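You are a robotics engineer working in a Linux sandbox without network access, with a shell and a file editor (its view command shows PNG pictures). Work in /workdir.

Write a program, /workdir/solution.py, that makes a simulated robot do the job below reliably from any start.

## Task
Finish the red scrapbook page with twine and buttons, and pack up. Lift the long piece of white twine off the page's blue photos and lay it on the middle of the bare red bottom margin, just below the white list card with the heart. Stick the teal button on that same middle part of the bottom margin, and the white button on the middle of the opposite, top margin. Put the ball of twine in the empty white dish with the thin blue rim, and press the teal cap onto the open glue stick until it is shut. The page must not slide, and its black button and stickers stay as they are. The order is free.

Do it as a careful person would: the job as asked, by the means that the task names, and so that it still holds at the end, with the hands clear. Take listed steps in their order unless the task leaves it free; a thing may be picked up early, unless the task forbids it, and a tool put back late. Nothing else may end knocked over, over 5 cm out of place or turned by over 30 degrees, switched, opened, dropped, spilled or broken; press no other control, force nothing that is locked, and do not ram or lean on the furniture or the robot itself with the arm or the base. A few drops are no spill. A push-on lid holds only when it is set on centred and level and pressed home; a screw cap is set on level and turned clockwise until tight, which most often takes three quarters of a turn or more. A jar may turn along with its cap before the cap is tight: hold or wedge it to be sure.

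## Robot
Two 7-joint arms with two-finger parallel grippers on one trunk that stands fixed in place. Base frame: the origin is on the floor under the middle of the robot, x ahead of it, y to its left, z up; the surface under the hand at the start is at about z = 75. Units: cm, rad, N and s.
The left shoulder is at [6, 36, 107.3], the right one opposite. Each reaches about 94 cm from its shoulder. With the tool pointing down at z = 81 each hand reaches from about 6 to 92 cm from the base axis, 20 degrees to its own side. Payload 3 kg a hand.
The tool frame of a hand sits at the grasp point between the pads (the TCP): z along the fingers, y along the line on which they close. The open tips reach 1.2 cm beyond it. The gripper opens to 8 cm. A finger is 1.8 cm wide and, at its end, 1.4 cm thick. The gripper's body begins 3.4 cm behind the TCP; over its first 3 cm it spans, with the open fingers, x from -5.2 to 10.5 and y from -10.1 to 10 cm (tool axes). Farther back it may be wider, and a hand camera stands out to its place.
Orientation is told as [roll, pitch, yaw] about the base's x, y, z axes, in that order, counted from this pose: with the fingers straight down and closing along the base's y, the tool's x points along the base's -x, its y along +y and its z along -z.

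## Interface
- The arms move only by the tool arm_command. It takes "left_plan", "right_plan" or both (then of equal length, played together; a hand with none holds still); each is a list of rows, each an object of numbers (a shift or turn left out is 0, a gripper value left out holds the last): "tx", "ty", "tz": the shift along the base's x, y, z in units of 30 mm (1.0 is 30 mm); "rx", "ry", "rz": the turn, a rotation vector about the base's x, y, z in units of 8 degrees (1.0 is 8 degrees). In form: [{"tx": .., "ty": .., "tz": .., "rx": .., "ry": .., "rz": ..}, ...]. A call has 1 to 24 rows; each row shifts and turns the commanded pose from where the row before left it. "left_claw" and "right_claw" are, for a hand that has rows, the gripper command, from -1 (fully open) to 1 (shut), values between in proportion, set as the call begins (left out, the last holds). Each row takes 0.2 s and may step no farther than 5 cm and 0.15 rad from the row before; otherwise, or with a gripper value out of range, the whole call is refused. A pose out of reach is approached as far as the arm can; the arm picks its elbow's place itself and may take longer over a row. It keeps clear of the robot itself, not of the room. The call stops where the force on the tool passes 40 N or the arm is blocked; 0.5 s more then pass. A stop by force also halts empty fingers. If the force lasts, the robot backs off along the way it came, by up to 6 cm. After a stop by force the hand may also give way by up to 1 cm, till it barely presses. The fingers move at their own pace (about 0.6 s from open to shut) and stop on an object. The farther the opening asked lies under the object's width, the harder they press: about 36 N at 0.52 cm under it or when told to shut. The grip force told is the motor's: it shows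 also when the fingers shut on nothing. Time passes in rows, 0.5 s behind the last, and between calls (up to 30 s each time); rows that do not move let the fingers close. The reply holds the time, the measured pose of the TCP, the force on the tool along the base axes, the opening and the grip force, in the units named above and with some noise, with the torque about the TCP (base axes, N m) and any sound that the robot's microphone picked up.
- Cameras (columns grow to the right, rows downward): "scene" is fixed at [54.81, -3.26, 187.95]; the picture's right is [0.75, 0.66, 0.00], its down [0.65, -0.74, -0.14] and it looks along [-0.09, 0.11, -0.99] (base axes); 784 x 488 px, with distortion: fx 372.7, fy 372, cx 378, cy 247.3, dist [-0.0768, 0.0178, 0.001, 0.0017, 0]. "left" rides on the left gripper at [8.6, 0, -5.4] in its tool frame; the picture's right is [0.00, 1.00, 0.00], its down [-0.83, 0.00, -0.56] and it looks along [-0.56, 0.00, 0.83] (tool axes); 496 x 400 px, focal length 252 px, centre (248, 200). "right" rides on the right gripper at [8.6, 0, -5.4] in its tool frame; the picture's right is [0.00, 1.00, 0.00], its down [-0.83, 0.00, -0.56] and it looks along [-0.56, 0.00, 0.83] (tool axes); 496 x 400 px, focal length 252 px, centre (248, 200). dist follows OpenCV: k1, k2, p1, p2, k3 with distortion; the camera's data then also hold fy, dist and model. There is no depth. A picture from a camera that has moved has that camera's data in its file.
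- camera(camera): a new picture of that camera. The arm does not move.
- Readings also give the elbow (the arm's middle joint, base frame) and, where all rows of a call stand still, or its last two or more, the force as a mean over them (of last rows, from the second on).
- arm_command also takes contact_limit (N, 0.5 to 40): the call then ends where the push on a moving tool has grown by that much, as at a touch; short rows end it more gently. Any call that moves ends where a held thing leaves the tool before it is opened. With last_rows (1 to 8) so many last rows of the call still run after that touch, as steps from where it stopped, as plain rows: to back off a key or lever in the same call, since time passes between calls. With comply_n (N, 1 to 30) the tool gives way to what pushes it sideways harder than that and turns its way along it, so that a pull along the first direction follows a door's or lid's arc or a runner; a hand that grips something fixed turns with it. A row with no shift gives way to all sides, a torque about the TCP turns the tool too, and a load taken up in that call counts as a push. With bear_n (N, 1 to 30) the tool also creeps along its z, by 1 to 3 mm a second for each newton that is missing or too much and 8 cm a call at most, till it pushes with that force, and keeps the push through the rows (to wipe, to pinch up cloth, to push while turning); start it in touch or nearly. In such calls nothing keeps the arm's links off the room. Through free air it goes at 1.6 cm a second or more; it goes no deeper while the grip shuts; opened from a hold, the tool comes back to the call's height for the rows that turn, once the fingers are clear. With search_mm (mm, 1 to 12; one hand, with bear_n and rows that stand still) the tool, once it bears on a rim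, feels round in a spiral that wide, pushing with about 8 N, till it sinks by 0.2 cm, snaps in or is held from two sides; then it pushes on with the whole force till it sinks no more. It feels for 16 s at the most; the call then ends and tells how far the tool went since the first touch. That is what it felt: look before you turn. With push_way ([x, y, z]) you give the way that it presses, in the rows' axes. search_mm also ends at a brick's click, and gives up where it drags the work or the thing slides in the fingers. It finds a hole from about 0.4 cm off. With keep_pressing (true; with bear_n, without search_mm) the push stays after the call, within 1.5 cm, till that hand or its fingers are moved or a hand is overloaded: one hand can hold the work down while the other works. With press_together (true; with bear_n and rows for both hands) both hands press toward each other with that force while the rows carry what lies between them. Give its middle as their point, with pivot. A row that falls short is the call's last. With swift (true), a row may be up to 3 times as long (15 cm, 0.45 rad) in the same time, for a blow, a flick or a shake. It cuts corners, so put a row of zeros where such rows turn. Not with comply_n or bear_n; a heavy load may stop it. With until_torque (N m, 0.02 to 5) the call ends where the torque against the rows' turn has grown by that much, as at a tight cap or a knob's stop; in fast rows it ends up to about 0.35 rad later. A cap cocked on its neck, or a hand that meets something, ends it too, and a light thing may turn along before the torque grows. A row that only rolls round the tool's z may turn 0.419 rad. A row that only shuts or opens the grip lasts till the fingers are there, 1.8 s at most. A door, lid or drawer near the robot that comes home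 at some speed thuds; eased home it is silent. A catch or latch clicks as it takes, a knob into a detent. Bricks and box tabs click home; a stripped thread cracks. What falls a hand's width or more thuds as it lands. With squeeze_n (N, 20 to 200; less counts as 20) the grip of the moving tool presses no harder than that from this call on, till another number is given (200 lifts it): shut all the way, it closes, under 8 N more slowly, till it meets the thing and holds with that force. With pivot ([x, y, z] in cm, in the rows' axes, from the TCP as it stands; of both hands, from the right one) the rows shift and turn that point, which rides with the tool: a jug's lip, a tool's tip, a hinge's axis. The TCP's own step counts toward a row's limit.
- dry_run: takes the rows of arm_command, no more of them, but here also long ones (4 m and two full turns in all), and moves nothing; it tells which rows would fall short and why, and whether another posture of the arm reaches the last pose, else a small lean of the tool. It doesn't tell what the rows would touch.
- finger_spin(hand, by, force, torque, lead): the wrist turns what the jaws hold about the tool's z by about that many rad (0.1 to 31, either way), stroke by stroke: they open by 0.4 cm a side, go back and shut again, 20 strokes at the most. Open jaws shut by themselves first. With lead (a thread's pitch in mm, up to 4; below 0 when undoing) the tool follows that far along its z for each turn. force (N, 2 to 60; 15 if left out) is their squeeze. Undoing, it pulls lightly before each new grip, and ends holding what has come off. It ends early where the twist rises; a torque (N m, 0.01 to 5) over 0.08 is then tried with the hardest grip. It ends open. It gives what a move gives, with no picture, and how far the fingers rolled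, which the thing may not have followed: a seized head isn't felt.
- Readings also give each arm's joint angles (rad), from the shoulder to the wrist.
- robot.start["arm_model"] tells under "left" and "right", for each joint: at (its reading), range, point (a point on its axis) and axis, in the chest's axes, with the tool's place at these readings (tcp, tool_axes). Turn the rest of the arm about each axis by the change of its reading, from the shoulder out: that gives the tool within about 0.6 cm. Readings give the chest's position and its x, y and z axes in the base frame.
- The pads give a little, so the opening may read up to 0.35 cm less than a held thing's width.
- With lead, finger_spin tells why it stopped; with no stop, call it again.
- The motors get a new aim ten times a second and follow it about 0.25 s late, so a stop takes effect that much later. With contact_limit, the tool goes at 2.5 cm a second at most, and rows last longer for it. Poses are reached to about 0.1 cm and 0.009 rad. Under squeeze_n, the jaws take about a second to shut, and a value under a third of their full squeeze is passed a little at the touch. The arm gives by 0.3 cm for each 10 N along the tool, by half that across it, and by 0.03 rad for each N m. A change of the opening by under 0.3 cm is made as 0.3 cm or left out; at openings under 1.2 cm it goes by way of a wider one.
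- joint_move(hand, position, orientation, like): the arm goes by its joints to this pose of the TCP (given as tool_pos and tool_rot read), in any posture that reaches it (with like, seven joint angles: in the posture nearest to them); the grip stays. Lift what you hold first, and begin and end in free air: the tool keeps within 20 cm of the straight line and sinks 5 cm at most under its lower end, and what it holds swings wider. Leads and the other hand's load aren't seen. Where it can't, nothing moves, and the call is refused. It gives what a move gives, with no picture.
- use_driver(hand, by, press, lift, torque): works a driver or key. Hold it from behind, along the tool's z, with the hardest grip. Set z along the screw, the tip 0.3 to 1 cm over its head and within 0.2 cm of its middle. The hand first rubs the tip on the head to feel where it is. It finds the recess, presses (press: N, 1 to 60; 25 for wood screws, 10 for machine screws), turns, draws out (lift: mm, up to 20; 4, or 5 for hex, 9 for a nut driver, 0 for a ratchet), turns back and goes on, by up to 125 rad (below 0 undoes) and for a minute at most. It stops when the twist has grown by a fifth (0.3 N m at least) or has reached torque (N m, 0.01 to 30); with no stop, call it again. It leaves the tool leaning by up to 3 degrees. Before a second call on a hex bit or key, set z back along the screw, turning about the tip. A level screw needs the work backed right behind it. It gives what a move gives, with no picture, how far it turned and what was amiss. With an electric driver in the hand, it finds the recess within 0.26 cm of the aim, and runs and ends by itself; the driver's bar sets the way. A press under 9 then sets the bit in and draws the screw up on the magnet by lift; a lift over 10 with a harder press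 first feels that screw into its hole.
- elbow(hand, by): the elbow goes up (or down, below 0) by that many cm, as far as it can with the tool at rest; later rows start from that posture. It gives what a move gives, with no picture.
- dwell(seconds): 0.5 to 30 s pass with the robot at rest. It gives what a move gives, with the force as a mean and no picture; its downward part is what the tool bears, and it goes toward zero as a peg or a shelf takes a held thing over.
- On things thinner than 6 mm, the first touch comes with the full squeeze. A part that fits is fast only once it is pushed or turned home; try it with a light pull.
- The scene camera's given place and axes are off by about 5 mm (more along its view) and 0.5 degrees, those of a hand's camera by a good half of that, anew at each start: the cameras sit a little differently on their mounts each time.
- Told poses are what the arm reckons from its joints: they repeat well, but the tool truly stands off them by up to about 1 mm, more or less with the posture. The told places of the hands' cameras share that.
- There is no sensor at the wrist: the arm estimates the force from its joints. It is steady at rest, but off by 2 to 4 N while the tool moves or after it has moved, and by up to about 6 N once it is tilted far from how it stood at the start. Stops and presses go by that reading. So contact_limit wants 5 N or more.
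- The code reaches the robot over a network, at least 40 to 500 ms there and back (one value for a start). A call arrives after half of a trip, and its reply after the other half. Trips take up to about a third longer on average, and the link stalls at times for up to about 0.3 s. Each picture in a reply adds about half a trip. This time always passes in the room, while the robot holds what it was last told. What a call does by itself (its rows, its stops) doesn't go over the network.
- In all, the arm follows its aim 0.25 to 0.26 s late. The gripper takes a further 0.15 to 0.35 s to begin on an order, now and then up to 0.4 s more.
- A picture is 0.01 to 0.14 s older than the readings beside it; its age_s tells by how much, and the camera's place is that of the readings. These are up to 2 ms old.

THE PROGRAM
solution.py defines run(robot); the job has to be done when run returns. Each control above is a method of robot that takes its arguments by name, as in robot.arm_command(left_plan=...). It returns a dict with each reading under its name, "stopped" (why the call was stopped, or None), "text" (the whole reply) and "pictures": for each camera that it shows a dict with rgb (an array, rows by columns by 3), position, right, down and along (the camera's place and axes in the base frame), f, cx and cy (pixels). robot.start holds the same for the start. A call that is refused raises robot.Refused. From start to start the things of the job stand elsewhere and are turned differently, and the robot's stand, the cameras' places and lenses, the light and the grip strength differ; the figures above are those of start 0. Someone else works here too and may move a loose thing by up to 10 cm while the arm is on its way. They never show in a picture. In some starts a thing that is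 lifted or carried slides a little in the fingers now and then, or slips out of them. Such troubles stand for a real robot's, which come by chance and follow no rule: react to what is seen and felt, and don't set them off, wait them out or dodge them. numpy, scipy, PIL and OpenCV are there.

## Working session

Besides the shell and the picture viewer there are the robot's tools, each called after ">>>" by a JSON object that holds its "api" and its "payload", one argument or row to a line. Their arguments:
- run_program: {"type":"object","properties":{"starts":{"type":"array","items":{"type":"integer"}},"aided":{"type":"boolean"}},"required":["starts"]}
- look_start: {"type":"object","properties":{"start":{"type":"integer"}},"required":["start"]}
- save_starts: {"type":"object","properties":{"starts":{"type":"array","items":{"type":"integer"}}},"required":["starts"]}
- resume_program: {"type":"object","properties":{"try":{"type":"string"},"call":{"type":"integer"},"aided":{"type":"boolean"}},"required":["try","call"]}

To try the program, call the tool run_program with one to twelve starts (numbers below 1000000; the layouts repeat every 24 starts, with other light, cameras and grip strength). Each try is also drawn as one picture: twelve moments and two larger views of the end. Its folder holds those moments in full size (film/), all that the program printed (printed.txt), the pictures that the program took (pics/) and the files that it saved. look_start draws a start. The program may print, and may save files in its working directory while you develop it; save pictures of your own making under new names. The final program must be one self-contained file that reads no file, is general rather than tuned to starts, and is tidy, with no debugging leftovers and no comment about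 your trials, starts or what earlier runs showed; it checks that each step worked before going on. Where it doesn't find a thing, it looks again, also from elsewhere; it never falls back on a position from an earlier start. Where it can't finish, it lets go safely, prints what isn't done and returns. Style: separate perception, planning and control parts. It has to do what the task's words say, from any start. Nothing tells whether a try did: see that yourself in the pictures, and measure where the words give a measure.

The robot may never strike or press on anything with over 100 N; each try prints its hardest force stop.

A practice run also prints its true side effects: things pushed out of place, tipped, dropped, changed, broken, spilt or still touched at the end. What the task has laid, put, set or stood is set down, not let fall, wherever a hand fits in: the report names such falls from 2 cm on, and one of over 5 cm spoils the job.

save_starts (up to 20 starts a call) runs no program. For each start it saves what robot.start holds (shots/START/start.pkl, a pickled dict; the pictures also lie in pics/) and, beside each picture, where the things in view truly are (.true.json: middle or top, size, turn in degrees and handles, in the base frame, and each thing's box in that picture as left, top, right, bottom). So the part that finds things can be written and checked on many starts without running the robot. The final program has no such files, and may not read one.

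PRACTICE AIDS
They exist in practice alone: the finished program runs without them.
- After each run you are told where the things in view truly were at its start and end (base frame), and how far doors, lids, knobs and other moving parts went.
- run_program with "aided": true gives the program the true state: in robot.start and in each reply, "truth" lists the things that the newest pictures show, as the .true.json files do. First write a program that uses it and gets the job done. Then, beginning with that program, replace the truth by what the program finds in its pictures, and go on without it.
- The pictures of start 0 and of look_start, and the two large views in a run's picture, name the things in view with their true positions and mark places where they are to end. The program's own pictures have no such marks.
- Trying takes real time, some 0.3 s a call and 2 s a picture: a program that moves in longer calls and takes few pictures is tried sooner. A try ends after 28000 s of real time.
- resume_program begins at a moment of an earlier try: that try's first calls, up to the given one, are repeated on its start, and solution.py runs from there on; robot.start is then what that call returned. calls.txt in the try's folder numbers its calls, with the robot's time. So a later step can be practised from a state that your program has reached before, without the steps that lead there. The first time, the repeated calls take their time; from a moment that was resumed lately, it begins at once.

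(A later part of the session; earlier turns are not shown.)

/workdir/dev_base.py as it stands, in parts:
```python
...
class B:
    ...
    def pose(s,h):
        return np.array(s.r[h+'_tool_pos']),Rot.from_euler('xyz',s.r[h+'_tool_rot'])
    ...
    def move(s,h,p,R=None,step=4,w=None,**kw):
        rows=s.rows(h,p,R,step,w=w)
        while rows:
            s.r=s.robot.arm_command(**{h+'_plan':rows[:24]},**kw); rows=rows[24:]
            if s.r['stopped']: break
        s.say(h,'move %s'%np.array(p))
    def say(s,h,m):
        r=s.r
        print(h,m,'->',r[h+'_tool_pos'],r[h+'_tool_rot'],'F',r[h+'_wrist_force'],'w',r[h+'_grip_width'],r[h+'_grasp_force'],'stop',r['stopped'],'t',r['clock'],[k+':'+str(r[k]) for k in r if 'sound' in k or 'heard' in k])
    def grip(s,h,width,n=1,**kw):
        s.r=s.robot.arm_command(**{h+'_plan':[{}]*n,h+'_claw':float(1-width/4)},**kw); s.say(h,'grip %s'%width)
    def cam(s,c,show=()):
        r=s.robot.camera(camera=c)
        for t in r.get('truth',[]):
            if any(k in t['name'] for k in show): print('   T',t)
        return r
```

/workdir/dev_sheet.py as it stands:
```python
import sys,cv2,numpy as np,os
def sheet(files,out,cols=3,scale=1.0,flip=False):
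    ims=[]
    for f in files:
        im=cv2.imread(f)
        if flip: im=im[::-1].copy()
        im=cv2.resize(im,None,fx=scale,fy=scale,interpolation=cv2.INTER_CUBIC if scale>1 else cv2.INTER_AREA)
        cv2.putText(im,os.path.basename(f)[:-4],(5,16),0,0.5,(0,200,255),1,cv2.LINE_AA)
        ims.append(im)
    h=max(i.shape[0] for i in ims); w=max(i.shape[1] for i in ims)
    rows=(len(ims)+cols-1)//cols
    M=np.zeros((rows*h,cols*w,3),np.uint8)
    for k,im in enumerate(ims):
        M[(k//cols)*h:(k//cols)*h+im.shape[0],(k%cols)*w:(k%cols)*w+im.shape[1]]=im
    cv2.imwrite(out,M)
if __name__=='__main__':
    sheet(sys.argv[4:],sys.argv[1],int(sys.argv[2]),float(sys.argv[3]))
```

View /workdir/view/a.png

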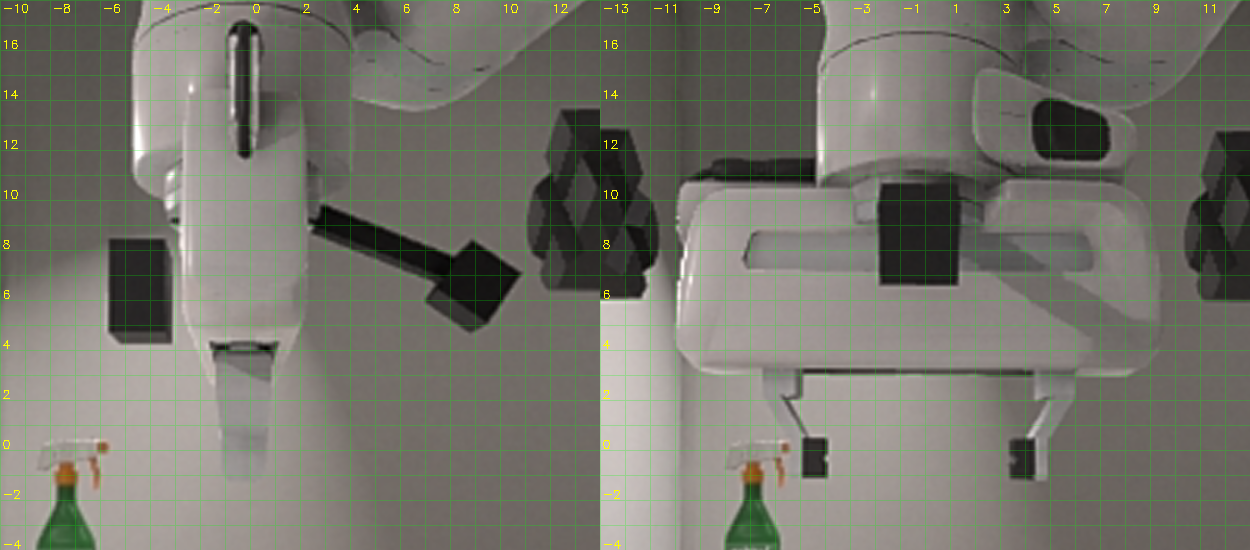

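View /workdir/view/b.png

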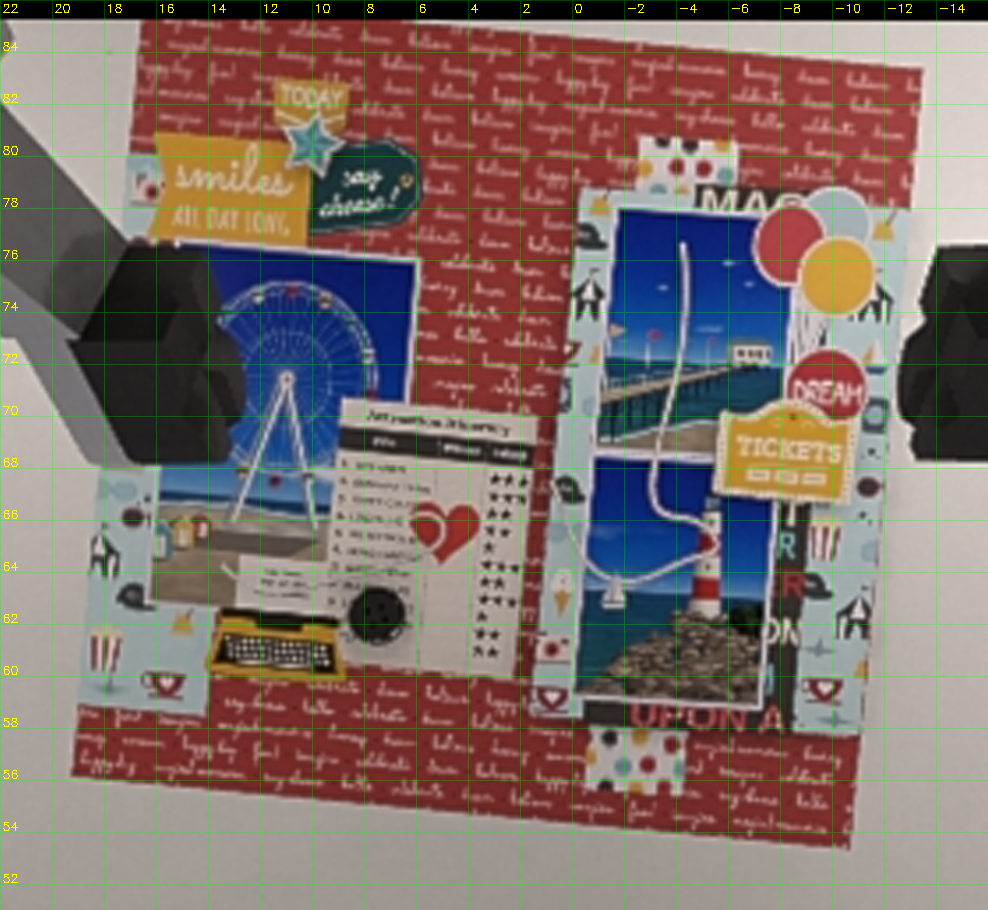

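```bash
cd /workdir && cat dev_base.py > solution.py; cat >> solution.py <<'E'
def run(robot):
    b=B(robot)
    Rz=lambda a:Rot.from_euler('z',a); Ry=lambda a:Rot.from_euler('y',a)
    b.move('left',(62,25,88),Rz(-np.pi/2)*Ry(-0.7))
    b.move('right',(68.5,-3.25,82),(0,0,-0.12))
    b.grip('right',1.3)
    b.cam('right')
    b.move('right',(68.5,-3.25,77.2),(0,0,-0.12))
    b.cam('right')
    b.move('right',(68.5,-3.25,76.2),(0,0,-0.12),step=0.06,contact_limit=5)
    b.r=robot.dwell(seconds=1); b.say('right','dwell')
    b.cam('right')
    b.grip('right',0)
    b.cam('right',['long'])
    p,R=b.pose('right')
    b.move('right',p+[0,0,2],R,step=0.5)
    b.cam('right',['long']); b.cam('left')
    b.move('right',p+[0,0,6],R,step=1)
    b.cam('right',['long']); b.cam('left')
    b.move('right',p+[0,0,14],R,step=1)
    b.cam('right',['long']); b.cam('left')
    b.move('right',(56.8,4.7,p[2]+14),(0,0,1.45),step=1)
    b.cam('right',['long']); b.cam('left')
    b.move('right',(56.8,4.7,76.5),(0,0,1.45),step=1)
    b.cam('right',['long']); b.cam('left')
    b.grip('right',1.3)
    b.move('right',(56.8,4.7,85),(0,0,1.45),step=1)
    b.move('right',(60,4.7,87),(0,0.6,0))
    b.cam('right',['long'])
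E
```

```text
(no output)
```

>>> {"api": "run_program", "payload": {
  "starts": [0],
  "aided": true
}}

```text
start 0: the program ran to its end; ended at 36 s after 30 calls; force stops 0; side effects: none; picture: runs/006_start0/film.png
truly, at the start (base frame, cm): long piece of twine middle [67.8, -3.1, 75.5]; page bottom margin top [56.8, 5.4, 75.0], turned -95.0 degrees; self-adhesive button middle [47.9, -3.6, 75.3], turned -9.0 degrees; page top margin top [82.5, -0.4, 75.0], turned -95.0 degrees; self-adhesive button middle [40.6, 12.3, 75.3], turned 81.0 degrees; ball of twine middle [43.7, 24.4, 78.3], turned 23.0 degrees; bead dish middle [40.9, 46.6, 76.2], turned -70.0 degrees; glue stick middle [37.7, -15.9, 79.1], turned -59.0 degrees; self-adhesive button middle [67.0, -28.5, 75.3], turned -90.0 degrees; self-adhesive button middle [67.5, -33.5, 75.3], turned -65.0 degrees; card middle [76.0, -33.0, 75.0], turned -86.0 degrees; glue stick cap middle [42.0, -24.0, 76.7], turned -90.0 degrees; ticket booth sticker middle [68.3, -8.1, 75.6], turned -90.0 degrees; brown tape roll middle [68.7, 28.6, 75.3], turned -90.0 degrees; paper film frame middle [63.2, 35.6, 75.3], its own corners [[61.7, 36.1, 75.2], [62.1, 34.4, 75.2], [64.6, 35.1, 75.3], [64.2, 36.9, 75.3]], 100% lying open; film strip paper middle [59.3, 33.9, 75.0], its own corners [[56.6, 34.8, 75.0], [57.7, 31.6, 75.0], [62.0, 33.1, 75.0], [61.0, 36.3, 75.0]], 100% lying open
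truly, at the end (base frame, cm): long piece of twine middle [55.6, 4.0, 75.3]; page bottom margin top [56.8, 5.4, 75.0], turned -95.0 degrees; self-adhesive button middle [47.9, -3.6, 75.3], turned -9.0 degrees; page top margin top [82.5, -0.4, 75.0], turned -95.0 degrees; self-adhesive button middle [40.6, 12.3, 75.3], turned 81.0 degrees; ball of twine middle [43.7, 24.4, 78.3], turned 23.0 degrees; bead dish middle [40.9, 46.6, 76.2], turned -70.0 degrees; glue stick middle [37.7, -15.9, 79.1], turned -59.0 degrees; self-adhesive button middle [62.1, 7.5, 75.4], turned -70.0 degrees; heart sticker middle [65.3, 4.9, 75.2], turned -90.0 degrees; short piece of twine middle [64.1, 8.7, 75.3]; brown tape roll middle [68.7, 28.6, 75.3], turned -90.0 degrees; scrapbook page middle [69.7, 2.9, 75.2], turned -95.0 degrees; ticket booth sticker middle [68.3, -8.2, 75.6], turned -90.0 degrees; thin tape roll middle [76.7, 30.6, 75.3], turned -90.0 degrees; star sticker middle [80.3, 9.9, 75.3], turned -90.0 degrees
nded pose now lies on the row's line, as far along as the tool got t 12.0 []
right dwell -> [68.44, -3.27, 76.59] [-0.005, 0.0, -0.117] F [0.9, -0.5, 0.4] w 1.32 0.1 stop None t 13.6 []
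right grip 0 -> [68.44, -3.26, 76.6] [-0.005, 0.0, -0.117] F [1.0, -0.2, 0.6] w 0.0 27.5 stop None t 15.1 []
   T {'name': 'long piece of twine', 'centre': [67.8, -3.1, 75.5], 'corners': [[76.3, -4.2, 75.5], [76.3, -4.2, 75.5], [63.8, -0.9, 75.5], [64.7, -5.6, 75.5]], 'top_z': 75.5}
right move [68.44 -3.26 78.6 ] -> [68.46, -3.25, 78.56] [-0.005, 0.0, -0.117] F [0.9, -1.9, 0.1] w 0.0 27.4 stop None t 16.7 []
   T {'name': 'long piece of twine', 'centre': [67.9, -3.0, 76.1], 'corners': [[76.0, -4.2, 75.5], [76.0, -4.2, 75.5], [63.8, -0.9, 75.5], [65.0, -5.2, 75.5]], 'top_z': 77.4}
right move [68.44 -3.26 82.6 ] -> [68.45, -3.28, 82.62] [-0.005, 0.0, -0.117] F [0.5, -1.3, -0.6] w 0.0 28.1 stop None t 18.7 []
   T {'name': 'long piece of twine', 'centre': [67.8, -3.3, 78.1], 'corners': [[69.6, -3.5, 80.3], [69.0, -2.9, 77.7], [65.7, -3.7, 75.9], [65.7, -3.9, 76.5]], 'top_z': 81.5}
right move [68.44 -3.26 90.6 ] -> [68.48, -3.29, 90.64] [-0.005, 0.0, -0.117] F [-0.2, -0.2, -0.7] w 0.0 28.2 stop None t 21.3 []
   T {'name': 'long piece of twine', 'centre': [68.4, -3.3, 84.8], 'corners': [[69.7, -3.5, 88.1], [69.0, -2.4, 85.9], [66.2, -5.0, 78.4], [66.2, -5.0, 78.4]], 'top_z': 89.5}
right move [56.8  4.7 90.6] -> [56.75, 4.69, 90.65] [-0.004, 0.0, 1.449] F [0.9, 0.2, -1.0] w 0.0 27.5 stop None t 25.3 []
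   T {'name': 'long piece of twine', 'centre': [56.8, 4.5, 84.8], 'corners': [[58.4, 1.5, 78.5], [57.1, 6.6, 82.5], [55.8, 4.8, 85.8], [58.4, 1.5, 78.5]], 'top_z': 89.5}
right move [56.8  4.7 76.5] -> [56.75, 4.7, 76.54] [0.007, -0.005, 1.456] F [0.2, -1.3, 1.3] w 0.0 27.5 stop None t 29.3 []
   T {'name': 'long piece of twine', 'centre': [55.9, 3.9, 75.3], 'corners': [[57.8, 2.9, 75.6], [56.1, 6.4, 75.1], [53.6, 3.9, 75.4], [55.3, 0.1, 75.3]], 'top_z': 75.7}
right grip 1.3 -> [56.76, 4.68, 76.55] [0.005, -0.005, 1.456] F [0.5, -1.5, 1.0] w 1.3 0.1 stop None t 30.7 []
right move [56.8  4.7 85. ] -> [56.71, 4.68, 85.01] [0.003, 0.002, 1.449] F [0.4, -0.4, -1.3] w 1.3 0.1 stop None t 33.1 []
right move [60.   4.7 87. ] -> [59.99, 4.65, 87.02] [-0.011, 0.602, -0.005] F [-0.2, -0.9, 1.3] w 1.3 0.2 stop None t 36.1 []
   T {'name': 'long piece of twine', 'centre': [55.6, 4.0, 75.3], 'corners': [[57.1, 2.9, 75.2], [56.2, 6.5, 75.1], [53.1, 4.2, 75.7], [55.4, 0.1, 75.3]], 'top_z': 76.0}
```

```bash
cd /workdir/runs/006_start0/pics; python3 /workdir/dev_sheet.py /workdir/view/a.png 4 0.85 $(ls *.png | grep -v 000_)
```

```text
(no output)
```

View /workdir/view/a.png

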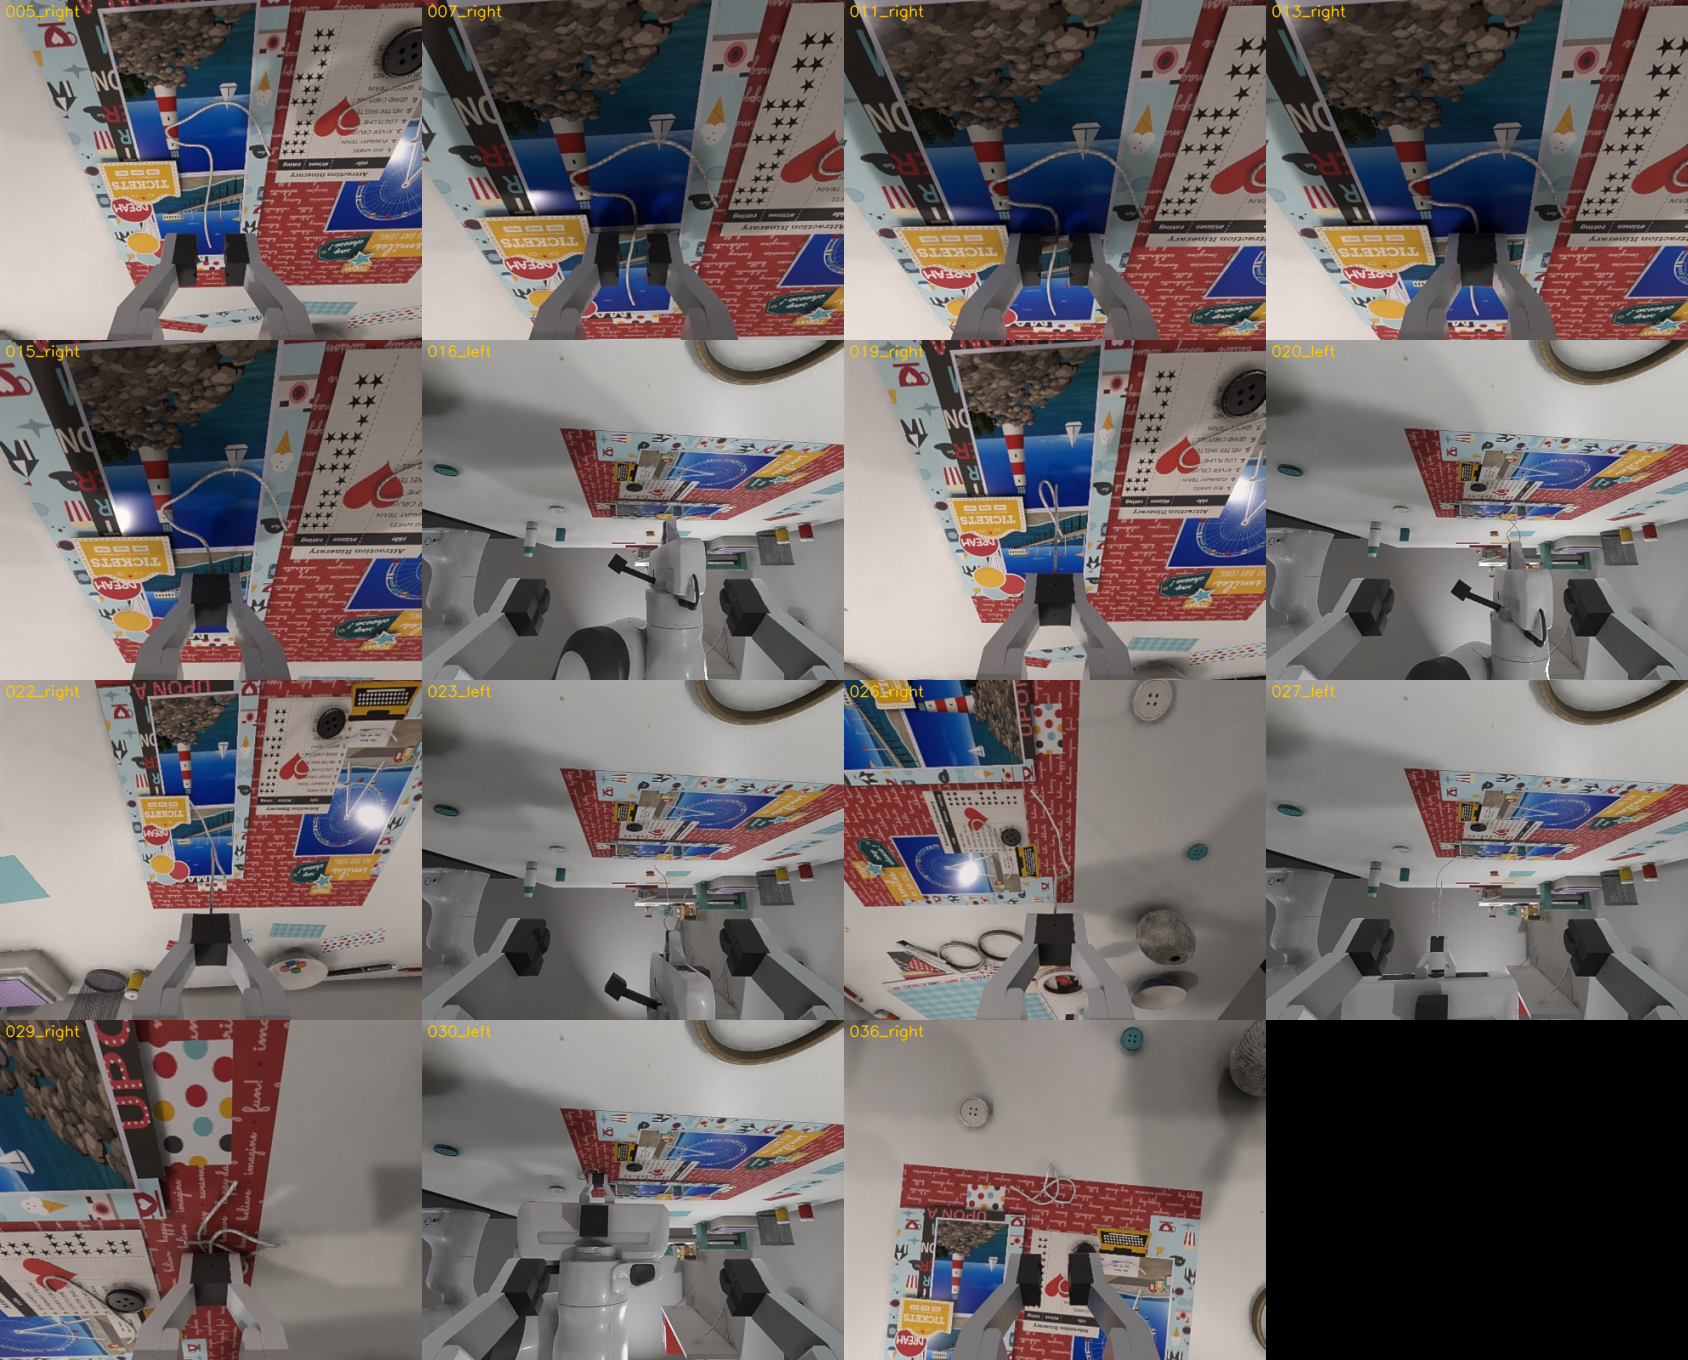

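```bash
cd /workdir && cat dev_base.py > solution.py; cat >> solution.py <<'E'
def run(robot):
    b=B(robot)
    Rz=lambda a:Rot.from_euler('z',a); Ry=lambda a:Rot.from_euler('y',a)
    def T(h,near):
        r=robot.camera(camera=h)
        for t in r['truth']:
            if 'centre' in t and np.hypot(t['centre'][0]-near[0],t['centre'][1]-near[1])<3: print('   T',t)
    def extra():
        print('   X',[l for l in b.r['text'].split('\n') if not l.startswith(('left','right','chest','clock'))])
    h='left'
    b.move(h,(40.6,12.3,85),(0,0,-1.57))
    b.grip(h,4)
    b.move(h,(40.6,12.3,77),(0,0,-1.57))
    b.move(h,(40.6,12.3,76.3),(0,0,-1.57),step=0.2)
    b.grip(h,0)
    b.move(h,(40.6,12.3,80),(0,0,-1.57),step=1); T(h,(40.6,12.3))
    b.move(h,(56.8,5.4,80),(0,0,0))
    b.move(h,(56.8,5.4,76.6),(0,0,0),step=1)
    b.move(h,(56.8,5.4,76.37),(0,0,0),step=0.1); T(h,(56.8,5.4)); extra()
    def pull():
        p,R=b.pose(h)
        b.move(h,p+[0,0,0.4],R,step=0.05,contact_limit=5); extra(); T(h,(56.8,5.4))
        b.r=robot.dwell(seconds=1); b.say(h,'dwell')
        b.move(h,p,R,step=0.1)
    pull()
    for f in (3,6,12):
        b.r=robot.arm_command(left_plan=[{}]*10,bear_n=f); b.say(h,'bear %d'%f); extra(); T(h,(56.8,5.4))
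        pull()
    b.grip(h,3.5)
    b.move(h,(56.8,5.4,79),(0,0,0),step=1); T(h,(56.8,5.4))
    b.grip(h,0)
    b.move(h,(56.8,5.4,77),(0,0,0),step=1)
    b.r=robot.arm_command(left_plan=[{}]*12,bear_n=12); b.say(h,'bear'); extra(); T(h,(56.8,5.4))
    b.move(h,(56.8,5.4,79),(0,0,0),step=0.5); T(h,(56.8,5.4))
    b.grip(h,3.5)
    b.move(h,(56.8,5.4,76.35),(0,0,0),step=0.5)
    b.grip(h,0)
    pull()
    b.grip(h,3.5)
    b.move(h,(56.8,5.4,85),(0,0,0),step=2); T(h,(56.8,5.4))
E
```

```text
(no output)
```

>>> {"api": "run_program", "payload": {
  "starts": [0],
  "aided": true
}}

```text
start 0: the program ran to its end; ended at 66 s after 52 calls; force stops 0; side effects: none; picture: runs/007_start0/film.png
truly, at the start (base frame, cm): long piece of twine middle [67.8, -3.1, 75.5]; page bottom margin top [56.8, 5.4, 75.0], turned -95.0 degrees; self-adhesive button middle [47.9, -3.6, 75.3], turned -9.0 degrees; page top margin top [82.5, -0.4, 75.0], turned -95.0 degrees; self-adhesive button middle [40.6, 12.3, 75.3], turned 81.0 degrees; ball of twine middle [43.7, 24.4, 78.3], turned 23.0 degrees; bead dish middle [40.9, 46.6, 76.2], turned -70.0 degrees; glue stick middle [37.7, -15.9, 79.1], turned -59.0 degrees; self-adhesive button middle [67.0, -28.5, 75.3], turned -90.0 degrees; self-adhesive button middle [67.5, -33.5, 75.3], turned -65.0 degrees; card middle [76.0, -33.0, 75.0], turned -86.0 degrees; glue stick cap middle [42.0, -24.0, 76.7], turned -90.0 degrees; ticket booth sticker middle [68.3, -8.1, 75.6], turned -90.0 degrees; brown tape roll middle [68.7, 28.6, 75.3], turned -90.0 degrees; paper film frame middle [63.2, 35.6, 75.3], its own corners [[61.7, 36.1, 75.2], [62.1, 34.4, 75.2], [64.6, 35.1, 75.3], [64.2, 36.9, 75.3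]], 100% lying open; film strip paper middle [59.3, 33.9, 75.0], its own corners [[56.6, 34.8, 75.0], [57.7, 31.6, 75.0], [62.0, 33.1, 75.0], [61.0, 36.3, 75.0]], 100% lying open
truly, at the end (base frame, cm): long piece of twine middle [68.0, -3.2, 75.5]; page bottom margin top [56.9, 5.3, 75.0], turned -95.0 degrees; self-adhesive button middle [47.9, -3.6, 75.3], turned -9.0 degrees; page top margin top [82.7, -0.5, 75.0], turned -95.0 degrees; self-adhesive button middle [56.9, 5.4, 75.3], turned 171.0 degrees; ball of twine middle [43.7, 24.4, 78.3], turned 23.0 degrees; bead dish middle [40.9, 46.6, 76.2], turned -70.0 degrees; glue stick middle [37.7, -15.9, 79.1], turned -59.0 degrees; self-adhesive button middle [62.3, 7.4, 75.4], turned -70.0 degrees; short piece of twine middle [64.3, 8.6, 75.3]; heart sticker middle [65.4, 4.8, 75.2], turned -90.0 degrees; scrapbook page middle [69.8, 2.8, 75.2], turned -95.0 degrees; ticket booth sticker middle [68.5, -8.3, 75.6], turned -90.0 degrees; star sticker middle [80.4, 9.8, 75.3], turned -90.0 degrees; self-adhesive button middle [67.0, -28.5, 75.3], turned -90.0 degrees; brown tape roll middle [68.7, 28.6, 75.3], turned -90.0 degrees
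1] -> [56.82, 5.4, 76.3] [-0.005, -0.005, 0.002] F [0.4, -1.8, 0.6] w 2.16 35.9 stop None t 42.3 []
left grip 3.5 -> [56.83, 5.39, 76.3] [0.002, 0.0, 0.002] F [-0.1, -1.9, 0.1] w 3.46 0.1 stop None t 43.5 []
left move [56.8  5.4 79. ] -> [56.81, 5.38, 78.99] [-0.003, 0.002, -0.004] F [0.6, -3.2, -0.6] w 3.46 0.1 stop None t 44.8 []
   T {'name': 'self-adhesive button', 'centre': [56.9, 5.4, 75.3], 'size': [2.3, 2.3, 0.6], 'yaw': 171.0, 'tilt': 0, 'foot_top_z': [75.0, 75.6]}
left grip 0 -> [56.81, 5.36, 79.0] [-0.003, 0.002, -0.004] F [0.4, -2.9, -0.5] w 0.0 28.1 stop None t 46.4 []
left move [56.8  5.4 77. ] -> [56.88, 5.42, 77.01] [-0.003, 0.002, -0.004] F [0.1, -1.9, 0.2] w 0.0 28.1 stop None t 47.6 []
left bear -> [56.9, 5.33, 76.82] [-0.005, 0.0, -0.004] F [-2.8, -1.6, 10.7] w 0.0 27.9 stop None t 50.6 []
   X []
   T {'name': 'self-adhesive button', 'centre': [57.0, 5.4, 75.3], 'size': [2.3, 2.3, 0.6], 'yaw': 171.0, 'tilt': 0, 'foot_top_z': [75.0, 75.6]}
left move [56.8  5.4 79. ] -> [56.76, 5.48, 78.47] [0.002, -0.005, 0.004] F [0.1, -0.8, 0.6] w 0.0 27.6 stop None t 52.9 []
   T {'name': 'self-adhesive button', 'centre': [56.9, 5.4, 75.3], 'size': [2.3, 2.3, 0.6], 'yaw': 171.0, 'tilt': 0, 'foot_top_z': [75.0, 75.6]}
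left grip 3.5 -> [56.69, 5.47, 78.46] [0.004, -0.005, 0.005] F [0.1, -0.7, 0.7] w 3.5 0.1 stop None t 54.2 []
left move [56.8   5.4  76.35] -> [56.83, 5.39, 76.4] [-0.002, 0.002, 0.004] F [-0.1, -1.1, -0.7] w 3.5 0.1 stop None t 55.9 []
left grip 0 -> [56.83, 5.39, 76.4] [-0.002, 0.002, -0.005] F [-0.7, -0.3, -0.2] w 2.16 36.7 stop None t 57.1 []
left move [56.83  5.39 76.8 ] -> [56.82, 5.39, 76.76] [-0.002, 0.002, -0.005] F [-0.7, -1.5, -0.3] w 2.16 35.8 stop None t 59.5 []
   X []
   T {'name': 'self-adhesive button', 'centre': [56.9, 5.4, 75.6], 'size': [2.3, 2.3, 0.6], 'yaw': 171.0, 'tilt': 0, 'foot_top_z': [75.4, 75.9]}
left dwell -> [56.83, 5.39, 76.76] [-0.002, 0.002, -0.003] F [-0.5, -1.6, -0.6] w 2.16 35.9 stop None t 61.3 []
left move [56.83  5.39 76.4 ] -> [56.83, 5.38, 76.43] [-0.002, 0.002, -0.005] F [0.0, -0.3, 0.3] w 2.16 36.5 stop None t 62.8 []
left grip 3.5 -> [56.83, 5.38, 76.43] [-0.004, 0.002, -0.003] F [0.1, -0.2, 0.0] w 3.46 0.1 stop None t 64.0 []
left move [56.8  5.4 85. ] -> [56.73, 5.46, 84.98] [-0.004, 0.002, -0.005] F [-0.1, -0.4, 0.7] w 3.46 0.0 stop None t 65.6 []
   T {'name': 'self-adhesive button', 'centre': [56.9, 5.4, 75.3], 'size': [2.3, 2.3, 0.6], 'yaw': 171.0, 'tilt': 0, 'foot_top_z': [75.0, 75.6]}
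```

```bash
cd /workdir && cut -c1-260 runs/007_start0/printed.txt
```

```text
left move [40.6 12.3 85. ] -> [40.61, 12.33, 84.99] [0.005, 0.002, -1.573] F [-0.5, 0.2, -1.9] w 8.0 0.0 stop None t 3.0 []
left grip 4 -> [40.63, 12.34, 85.0] [0.0, -0.002, -1.571] F [0.1, -0.1, -1.0] w 4.0 0.0 stop None t 4.2 []
left move [40.6 12.3 77. ] -> [40.58, 12.28, 77.04] [0.0, -0.002, -1.572] F [0.9, -0.8, 0.5] w 4.0 0.1 stop None t 5.5 []
left move [40.6 12.3 76.3] -> [40.63, 12.37, 76.29] [0.0, -0.002, -1.571] F [0.0, 0.3, 1.0] w 4.0 0.0 stop None t 6.9 []
left grip 0 -> [40.64, 12.36, 76.28] [-0.005, 0.004, -1.571] F [0.7, 1.0, 0.3] w 2.16 36.2 stop None t 8.1 []
left move [40.6 12.3 80. ] -> [40.56, 12.39, 79.99] [0.003, -0.004, -1.564] F [0.4, -1.8, 0.6] w 2.16 35.6 stop None t 9.5 []
   T {'name': 'self-adhesive button', 'centre': [40.6, 12.3, 79.0], 'size': [2.3, 2.3, 0.6], 'yaw': 81.0, 'tilt': 1, 'foot_top_z': [78.7, 79.3]}
left move [56.8  5.4 80. ] -> [56.81, 5.43, 79.86] [0.005, 0.005, -0.003] F [2.7, -0.5, 0.6] w 2.16 36.1 stop None t 12.8 []
left move [56.8  5.4 76.6] -> [56.83, 5.29, 76.65] [-0.002, -0.002, 0.002] F [-0.6, 0.9, 1.4] w 2.16 35.8 stop None t 14.2 []
left move [56.8   5.4  76.37] -> [56.76, 5.4, 76.46] [-0.002, -0.002, 0.002] F [-1.4, 0.6, 0.7] w 2.16 36.1 stop None t 15.6 []
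   T {'name': 'self-adhesive button', 'centre': [56.8, 5.4, 75.5], 'size': [2.3, 2.3, 0.6], 'yaw': 171.0, 'tilt': 0, 'foot_top_z': [75.2, 75.8]}
   X []
left move [56.76  5.4  76.86] -> [56.79, 5.42, 76.72] [-0.002, -0.002, 0.002] F [0.7, -0.6, -0.2] w 2.16 36.0 stop None t 18.2 []
   X []
   T {'name': 'self-adhesive button', 'centre': [56.9, 5.4, 75.8], 'size': [2.3, 2.3, 0.6], 'yaw': 171.0, 'tilt': 0, 'foot_top_z': [75.5, 76.0]}
left dwell -> [56.78, 5.42, 76.72] [-0.002, -0.002, 0.002] F [1.2, -0.7, 0.0] w 2.16 36.5 stop None t 20.0 []
left move [56.76  5.4  76.46] -> [56.75, 5.44, 76.48] [-0.002, -0.002, 0.002] F [0.8, -0.1, 0.3] w 2.16 36.0 stop None t 21.3 []
left bear 3 -> [56.76, 5.43, 76.31] [-0.003, -0.002, 0.002] F [-0.7, 0.9, 4.7] w 2.16 35.7 stop None t 23.9 []
   X []
   T {'name': 'self-adhesive button', 'centre': [56.9, 5.4, 75.3], 'size': [2.3, 2.3, 0.6], 'yaw': 171.0, 'tilt': 0, 'foot_top_z': [75.0, 75.6]}
left move [56.76  5.43 76.71] -> [56.77, 5.41, 76.5] [-0.002, -0.002, 0.002] F [0.5, -1.0, -1.2] w 2.16 36.1 stop None t 26.5 []
   X []
   T {'name': 'self-adhesive button', 'centre': [56.9, 5.4, 75.5], 'size': [2.3, 2.3, 0.6], 'yaw': 171.0, 'tilt': 0, 'foot_top_z': [75.2, 75.8]}
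left dwell -> [56.78, 5.41, 76.49] [-0.002, -0.002, 0.002] F [0.6, -0.9, -1.4] w 2.16 36.2 stop None t 28.3 []
left move [56.76  5.43 76.31] -> [56.69, 5.49, 76.33] [-0.002, -0.002, 0.002] F [-0.4, -1.6, -0.4] w 2.16 36.0 stop None t 29.4 []
left bear 6 -> [56.79, 5.43, 76.31] [-0.003, -0.002, 0.002] F [-2.2, 0.4, 6.1] w 2.16 35.9 stop None t 32.0 []
   X []
   T {'name': 'self-adhesive button', 'centre': [56.9, 5.4, 75.3], 'size': [2.3, 2.3, 0.6], 'yaw': 171.0, 'tilt': 0, 'foot_top_z': [75.0, 75.6]}
left move [56.79  5.43 76.71] -> [56.8, 5.43, 76.31] [-0.002, -0.002, 0.002] F [-0.3, -0.7, -0.6] w 2.16 35.7 stop stopped in row 2 (left hand): the force on the tool changed by as much as was asked; the commanded pose now lies on the row's line, as far along 
   X ["stopped in row 2 (left hand): the force on the tool changed by as much as was asked; the commanded pose now lies on the row's line, as far along as the tool got"]
   T {'name': 'self-adhesive button', 'centre': [56.9, 5.4, 75.3], 'size': [2.3, 2.3, 0.6], 'yaw': 171.0, 'tilt': 0, 'foot_top_z': [75.0, 75.6]}
left dwell -> [56.72, 5.44, 76.3] [-0.002, -0.002, 0.002] F [0.3, -1.6, 0.3] w 2.16 35.2 stop None t 35.0 []
left move [56.79  5.43 76.31] -> [56.73, 5.44, 76.3] [-0.002, -0.002, 0.002] F [0.5, -1.6, 0.5] w 2.16 35.9 stop None t 35.8 []
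left bear 12 -> [56.89, 5.35, 76.31] [-0.005, -0.005, 0.002] F [-0.5, -2.3, 11.3] w 2.16 36.1 stop None t 38.5 []
   X []
   T {'name': 'self-adhesive button', 'centre': [57.0, 5.3, 75.3], 'size': [2.3, 2.3, 0.6], 'yaw': 171.0, 'tilt': 0, 'foot_top_z': [75.0, 75.6]}
left move [56.89  5.35 76.71] -> [56.81, 5.39, 76.3] [-0.005, -0.005, 0.002] F [0.5, -2.1, 1.0] w 2.16 35.8 stop stopped in row 2 (left hand): the force on the tool changed by as much as was asked; the commanded pose now lies on the row's line, as far along as
   X ["stopped in row 2 (left hand): the force on the tool changed by as much as was asked; the commanded pose now lies on the row's line, as far along as the tool got"]
   T {'name': 'self-adhesive button', 'centre': [56.9, 5.4, 75.3], 'size': [2.3, 2.3, 0.6], 'yaw': 171.0, 'tilt': 0, 'foot_top_z': [75.0, 75.6]}
left dwell -> [56.82, 5.4, 76.3] [-0.005, -0.005, 0.002] F [0.3, -1.7, 0.7] w 2.16 35.5 stop None t 41.5 []
left move [56.89  5.35 76.31] -> [56.82, 5.4, 76.3] [-0.005, -0.005, 0.002] F [0.4, -1.8, 0.6] w 2.16 35.9 stop None t 42.3 []
left grip 3.5 -> [56.83, 5.39, 76.3] [0.002, 0.0, 0.002] F [-0.1, -1.9, 0.1] w 3.46 0.1 stop None t 43.5 []
left move [56.8  5.4 79. ] -> [56.81, 5.38, 78.99] [-0.003, 0.002, -0.004] F [0.6, -3.2, -0.6] w 3.46 0.1 stop None t 44.8 []
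   T {'name': 'self-adhesive button', 'centre': [56.9, 5.4, 75.3], 'size': [2.3, 2.3, 0.6], 'yaw': 171.0, 'tilt': 0, 'foot_top_z': [75.0, 75.6]}
left grip 0 -> [56.81, 5.36, 79.0] [-0.003, 0.002, -0.004] F [0.4, -2.9, -0.5] w 0.0 28.1 stop None t 46.4 []
left move [56.8  5.4 77. ] -> [56.88, 5.42, 77.01] [-0.003, 0.002, -0.004] F [0.1, -1.9, 0.2] w 0.0 28.1 stop None t 47.6 []
left bear -> [56.9, 5.33, 76.82] [-0.005, 0.0, -0.004] F [-2.8, -1.6, 10.7] w 0.0 27.9 stop None t 50.6 []
   X []
   T {'name': 'self-adhesive button', 'centre': [57.0, 5.4, 75.3], 'size': [2.3, 2.3, 0.6], 'yaw': 171.0, 'tilt': 0, 'foot_top_z': [75.0, 75.6]}
left move [56.8  5.4 79. ] -> [56.76, 5.48, 78.47] [0.002, -0.005, 0.004] F [0.1, -0.8, 0.6] w 0.0 27.6 stop None t 52.9 []
   T {'name': 'self-adhesive button', 'centre': [56.9, 5.4, 75.3], 'size': [2.3, 2.3, 0.6], 'yaw': 171.0, 'tilt': 0, 'foot_top_z': [75.0, 75.6]}
left grip 3.5 -> [56.69, 5.47, 78.46] [0.004, -0.005, 0.005] F [0.1, -0.7, 0.7] w 3.5 0.1 stop None t 54.2 []
left move [56.8   5.4  76.35] -> [56.83, 5.39, 76.4] [-0.002, 0.002, 0.004] F [-0.1, -1.1, -0.7] w 3.5 0.1 stop None t 55.9 []
left grip 0 -> [56.83, 5.39, 76.4] [-0.002, 0.002, -0.005] F [-0.7, -0.3, -0.2] w 2.16 36.7 stop None t 57.1 []
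left move [56.83  5.39 76.8 ] -> [56.82, 5.39, 76.76] [-0.002, 0.002, -0.005] F [-0.7, -1.5, -0.3] w 2.16 35.8 stop None t 59.5 []
   X []
   T {'name': 'self-adhesive button', 'centre': [56.9, 5.4, 75.6], 'size': [2.3, 2.3, 0.6], 'yaw': 171.0, 'tilt': 0, 'foot_top_z': [75.4, 75.9]}
left dwell -> [56.83, 5.39, 76.76] [-0.002, 0.002, -0.003] F [-0.5, -1.6, -0.6] w 2.16 35.9 stop None t 61.3 []
left move [56.83  5.39 76.4 ] -> [56.83, 5.38, 76.43] [-0.002, 0.002, -0.005] F [0.0, -0.3, 0.3] w 2.16 36.5 stop None t 62.8 []
left grip 3.5 -> [56.83, 5.38, 76.43] [-0.004, 0.002, -0.003] F [0.1, -0.2, 0.0] w 3.46 0.1 stop None t 64.0 []
left move [56.8  5.4 85. ] -> [56.73, 5.46, 84.98] [-0.004, 0.002, -0.005] F [-0.1, -0.4, 0.7] w 3.46 0.0 stop None t 65.6 []
   T {'name': 'self-adhesive button', 'centre': [56.9, 5.4, 75.3], 'size': [2.3, 2.3, 0.6], 'yaw': 171.0, 'tilt': 0, 'foot_top_z': [75.0, 75.6]}
```

```bash
cd /workdir/runs/007_start0/pics; ls *.png | tr '\n' ' '; cat ../calls.txt | tr '\n' ';'; python3 /workdir/dev_sheet.py /workdir/view/a.png 4 0.8 $(ls *.png | grep -v 000_ | tail -8)
```

```text
000_left.png 000_right.png 000_scene.png 008_left.png 013_left.png 016_left.png 021_left.png 023_left.png 028_left.png 030_left.png 035_left.png 037_left.png 043_left.png 048_left.png 051_left.png 057_left.png 063_left.png 1 3.0 s arm_command;2 4.2 s arm_command;3 5.5 s arm_command;4 6.9 s arm_command;5 8.1 s arm_command;6 9.5 s arm_command;7 9.7 s camera;8 12.8 s arm_command;9 14.2 s arm_command;10 15.6 s arm_command;11 15.7 s camera;12 18.2 s arm_command;13 18.4 s camera;14 20.0 s dwell;15 21.3 s arm_command;16 23.9 s arm_command;17 24.0 s camera;18 26.5 s arm_command;19 26.6 s camera;20 28.3 s dwell;21 29.4 s arm_command;22 32.0 s arm_command;23 32.1 s camera;24 33.2 s arm_command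;25 33.3 s camera;26 35.0 s dwell;27 35.8 s arm_command;28 38.5 s arm_command;29 38.6 s camera;30 39.7 s arm_command;31 39.8 s camera;32 41.5 s dwell;33 42.3 s arm_command;34 43.5 s arm_command;35 44.8 s arm_command;36 44.9 s camera;37 46.4 s arm_command;38 47.6 s arm_command;39 50.6 s arm_command;40 50.8 s camera;41 52.9 s arm_command;42 53.0 s camera;43 54.2 s arm_command;44 55.9 s arm_command;45 57.1 s arm_command;46 59.5 s arm_command;47 59.6 s camera;48 61.3 s dwell;49 62.8 s arm_command;50 64.0 s arm_command;51 65.6 s arm_command;52 65.8 s camera;
```

View /workdir/view/a.png

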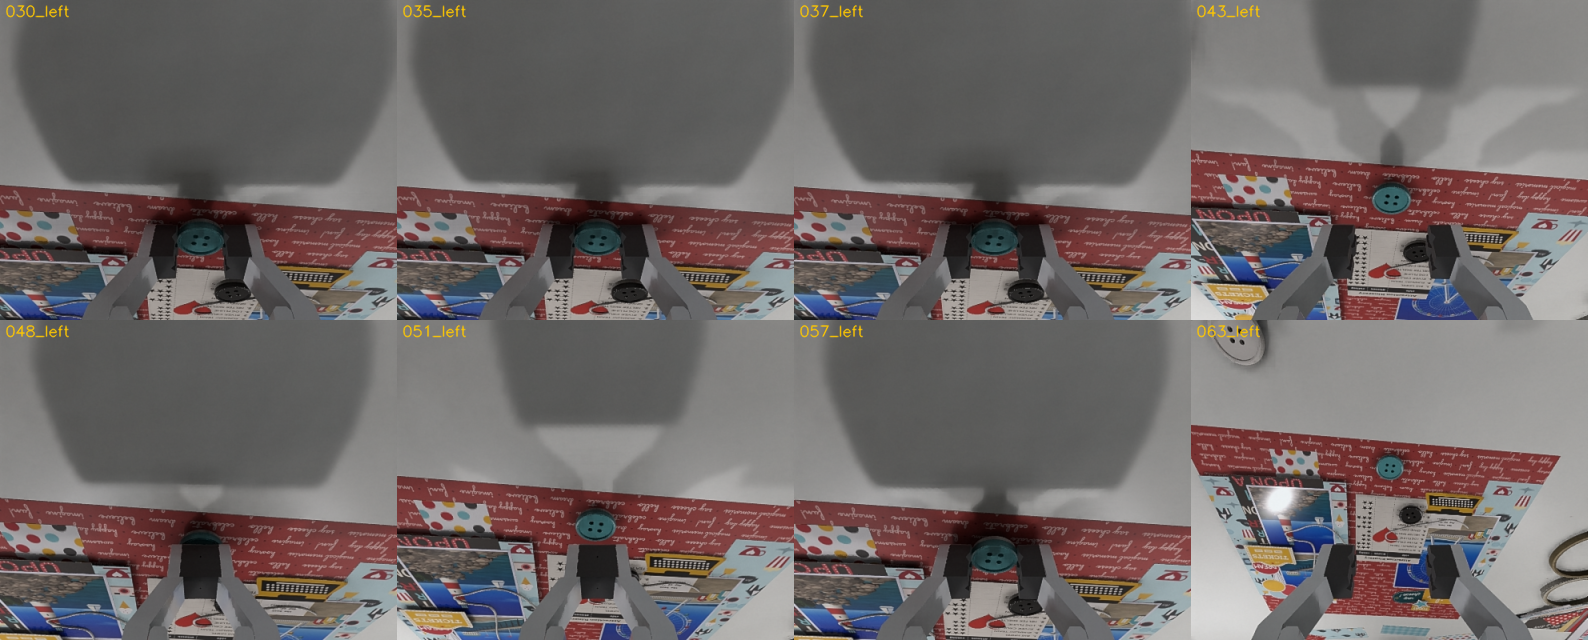

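```bash
cd /workdir && cat dev_base.py > solution.py; cat >> solution.py <<'E'
def run(robot):
    b=B(robot)
    def T():
        for c in ('left','scene'):
            r=robot.camera(camera=c)
        for t in r['truth']:
            p=t.get('centre',t.get('top'))
            if np.hypot(p[0]-57,p[1]-5.4)<7 or 'page' in t['name']: print('   T',t['name'],p,t.get('tilt'),t.get('foot_top_z'))
    h='left'
    p,R=b.pose(h)
    T()
    b.move(h,p+[0,0,1.2],R,step=0.1,contact_limit=6); T()
    b.move(h,p,R,step=0.1); T()
E
```

```text
(no output)
```

>>> {"api": "resume_program", "payload": {
  "try": "007_start0",
  "call": 45,
  "aided": true
}}

```text
start 0: the program ran to its end; ended at 65 s after 8 calls; force stops 0; side effects: button teal is still touched; picture: runs/008_start0/film.png
truly, at the start (base frame, cm): long piece of twine middle [67.8, -3.1, 75.5]; page bottom margin top [56.8, 5.4, 75.0], turned -95.0 degrees; self-adhesive button middle [47.9, -3.6, 75.3], turned -9.0 degrees; page top margin top [82.5, -0.4, 75.0], turned -95.0 degrees; self-adhesive button middle [40.6, 12.3, 75.3], turned 81.0 degrees; ball of twine middle [43.7, 24.4, 78.3], turned 23.0 degrees; bead dish middle [40.9, 46.6, 76.2], turned -70.0 degrees; glue stick middle [37.7, -15.9, 79.1], turned -59.0 degrees; self-adhesive button middle [67.0, -28.5, 75.3], turned -90.0 degrees; self-adhesive button middle [67.5, -33.5, 75.3], turned -65.0 degrees; card middle [76.0, -33.0, 75.0], turned -86.0 degrees; glue stick cap middle [42.0, -24.0, 76.7], turned -90.0 degrees; ticket booth sticker middle [68.3, -8.1, 75.6], turned -90.0 degrees; brown tape roll middle [68.7, 28.6, 75.3], turned -90.0 degrees; paper film frame middle [63.2, 35.6, 75.3], its own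 corners [[61.7, 36.1, 75.2], [62.1, 34.4, 75.2], [64.6, 35.1, 75.3], [64.2, 36.9, 75.3]], 100% lying open; film strip paper middle [59.3, 33.9, 75.0], its own corners [[56.6, 34.8, 75.0], [57.7, 31.6, 75.0], [62.0, 33.1, 75.0], [61.0, 36.3, 75.0]], 100% lying open
truly, at the end (base frame, cm): long piece of twine middle [68.0, -3.2, 75.5]; page bottom margin top [56.9, 5.3, 75.0], turned -95.0 degrees; self-adhesive button middle [47.9, -3.6, 75.3], turned -9.0 degrees; page top margin top [82.7, -0.5, 75.0], turned -95.0 degrees; self-adhesive button middle [57.0, 5.4, 75.3], turned 171.0 degrees; ball of twine middle [43.7, 24.4, 78.3], turned 23.0 degrees; bead dish middle [40.9, 46.6, 76.2], turned -70.0 degrees; glue stick middle [37.7, -15.9, 79.1], turned -59.0 degrees; self-adhesive button middle [62.3, 7.4, 75.4], turned -70.0 degrees; short piece of twine middle [64.3, 8.6, 75.3]; heart sticker middle [65.4, 4.8, 75.2], turned -90.0 degrees; scrapbook page middle [69.8, 2.8, 75.2], turned -95.0 degrees; ticket booth sticker middle [68.5, -8.3, 75.6], turned -90.0 degrees; star sticker middle [80.4, 9.8, 75.3], turned -90.0 degrees; brown tape roll middle [68.7, 28.6, 75.3], turned -90.0 degrees; self-adhesive button middle [67.0, -28.5, 75.3], turned -90.0 degrees
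   T page bottom margin [56.9, 5.3, 75.0] None None
   T page top margin [82.6, -0.5, 75.0] None None
   T self-adhesive button [56.9, 5.4, 75.3] 0 [75.0, 75.6]
   T self-adhesive button [62.3, 7.4, 75.4] 0 [75.2, 75.7]
   T scrapbook page [69.8, 2.8, 75.2] 0 [75.0, 75.5]
left move [56.85  5.38 77.61] -> [56.79, 5.36, 77.56] [-0.002, 0.002, -0.005] F [-0.1, -1.1, -0.1] w 2.16 35.8 stop None t 60.7 []
   T page bottom margin [56.9, 5.3, 75.0] None None
   T page top margin [82.6, -0.5, 75.0] None None
   T self-adhesive button [56.9, 5.4, 76.5] 0 [76.2, 76.7]
   T self-adhesive button [62.3, 7.4, 75.4] 0 [75.2, 75.7]
   T scrapbook page [69.8, 2.8, 75.2] 0 [75.0, 75.5]
left move [56.85  5.38 76.41] -> [56.9, 5.41, 76.4] [-0.002, 0.002, -0.003] F [1.3, -0.8, 2.1] w 2.16 36.4 stop None t 64.2 []
   T page bottom margin [56.9, 5.3, 75.0] None None
   T page top margin [82.7, -0.5, 75.0] None None
   T self-adhesive button [57.0, 5.4, 75.3] 0 [75.0, 75.6]
   T self-adhesive button [62.3, 7.4, 75.4] 0 [75.2, 75.7]
   T scrapbook page [69.8, 2.8, 75.2] 0 [75.0, 75.5]
```

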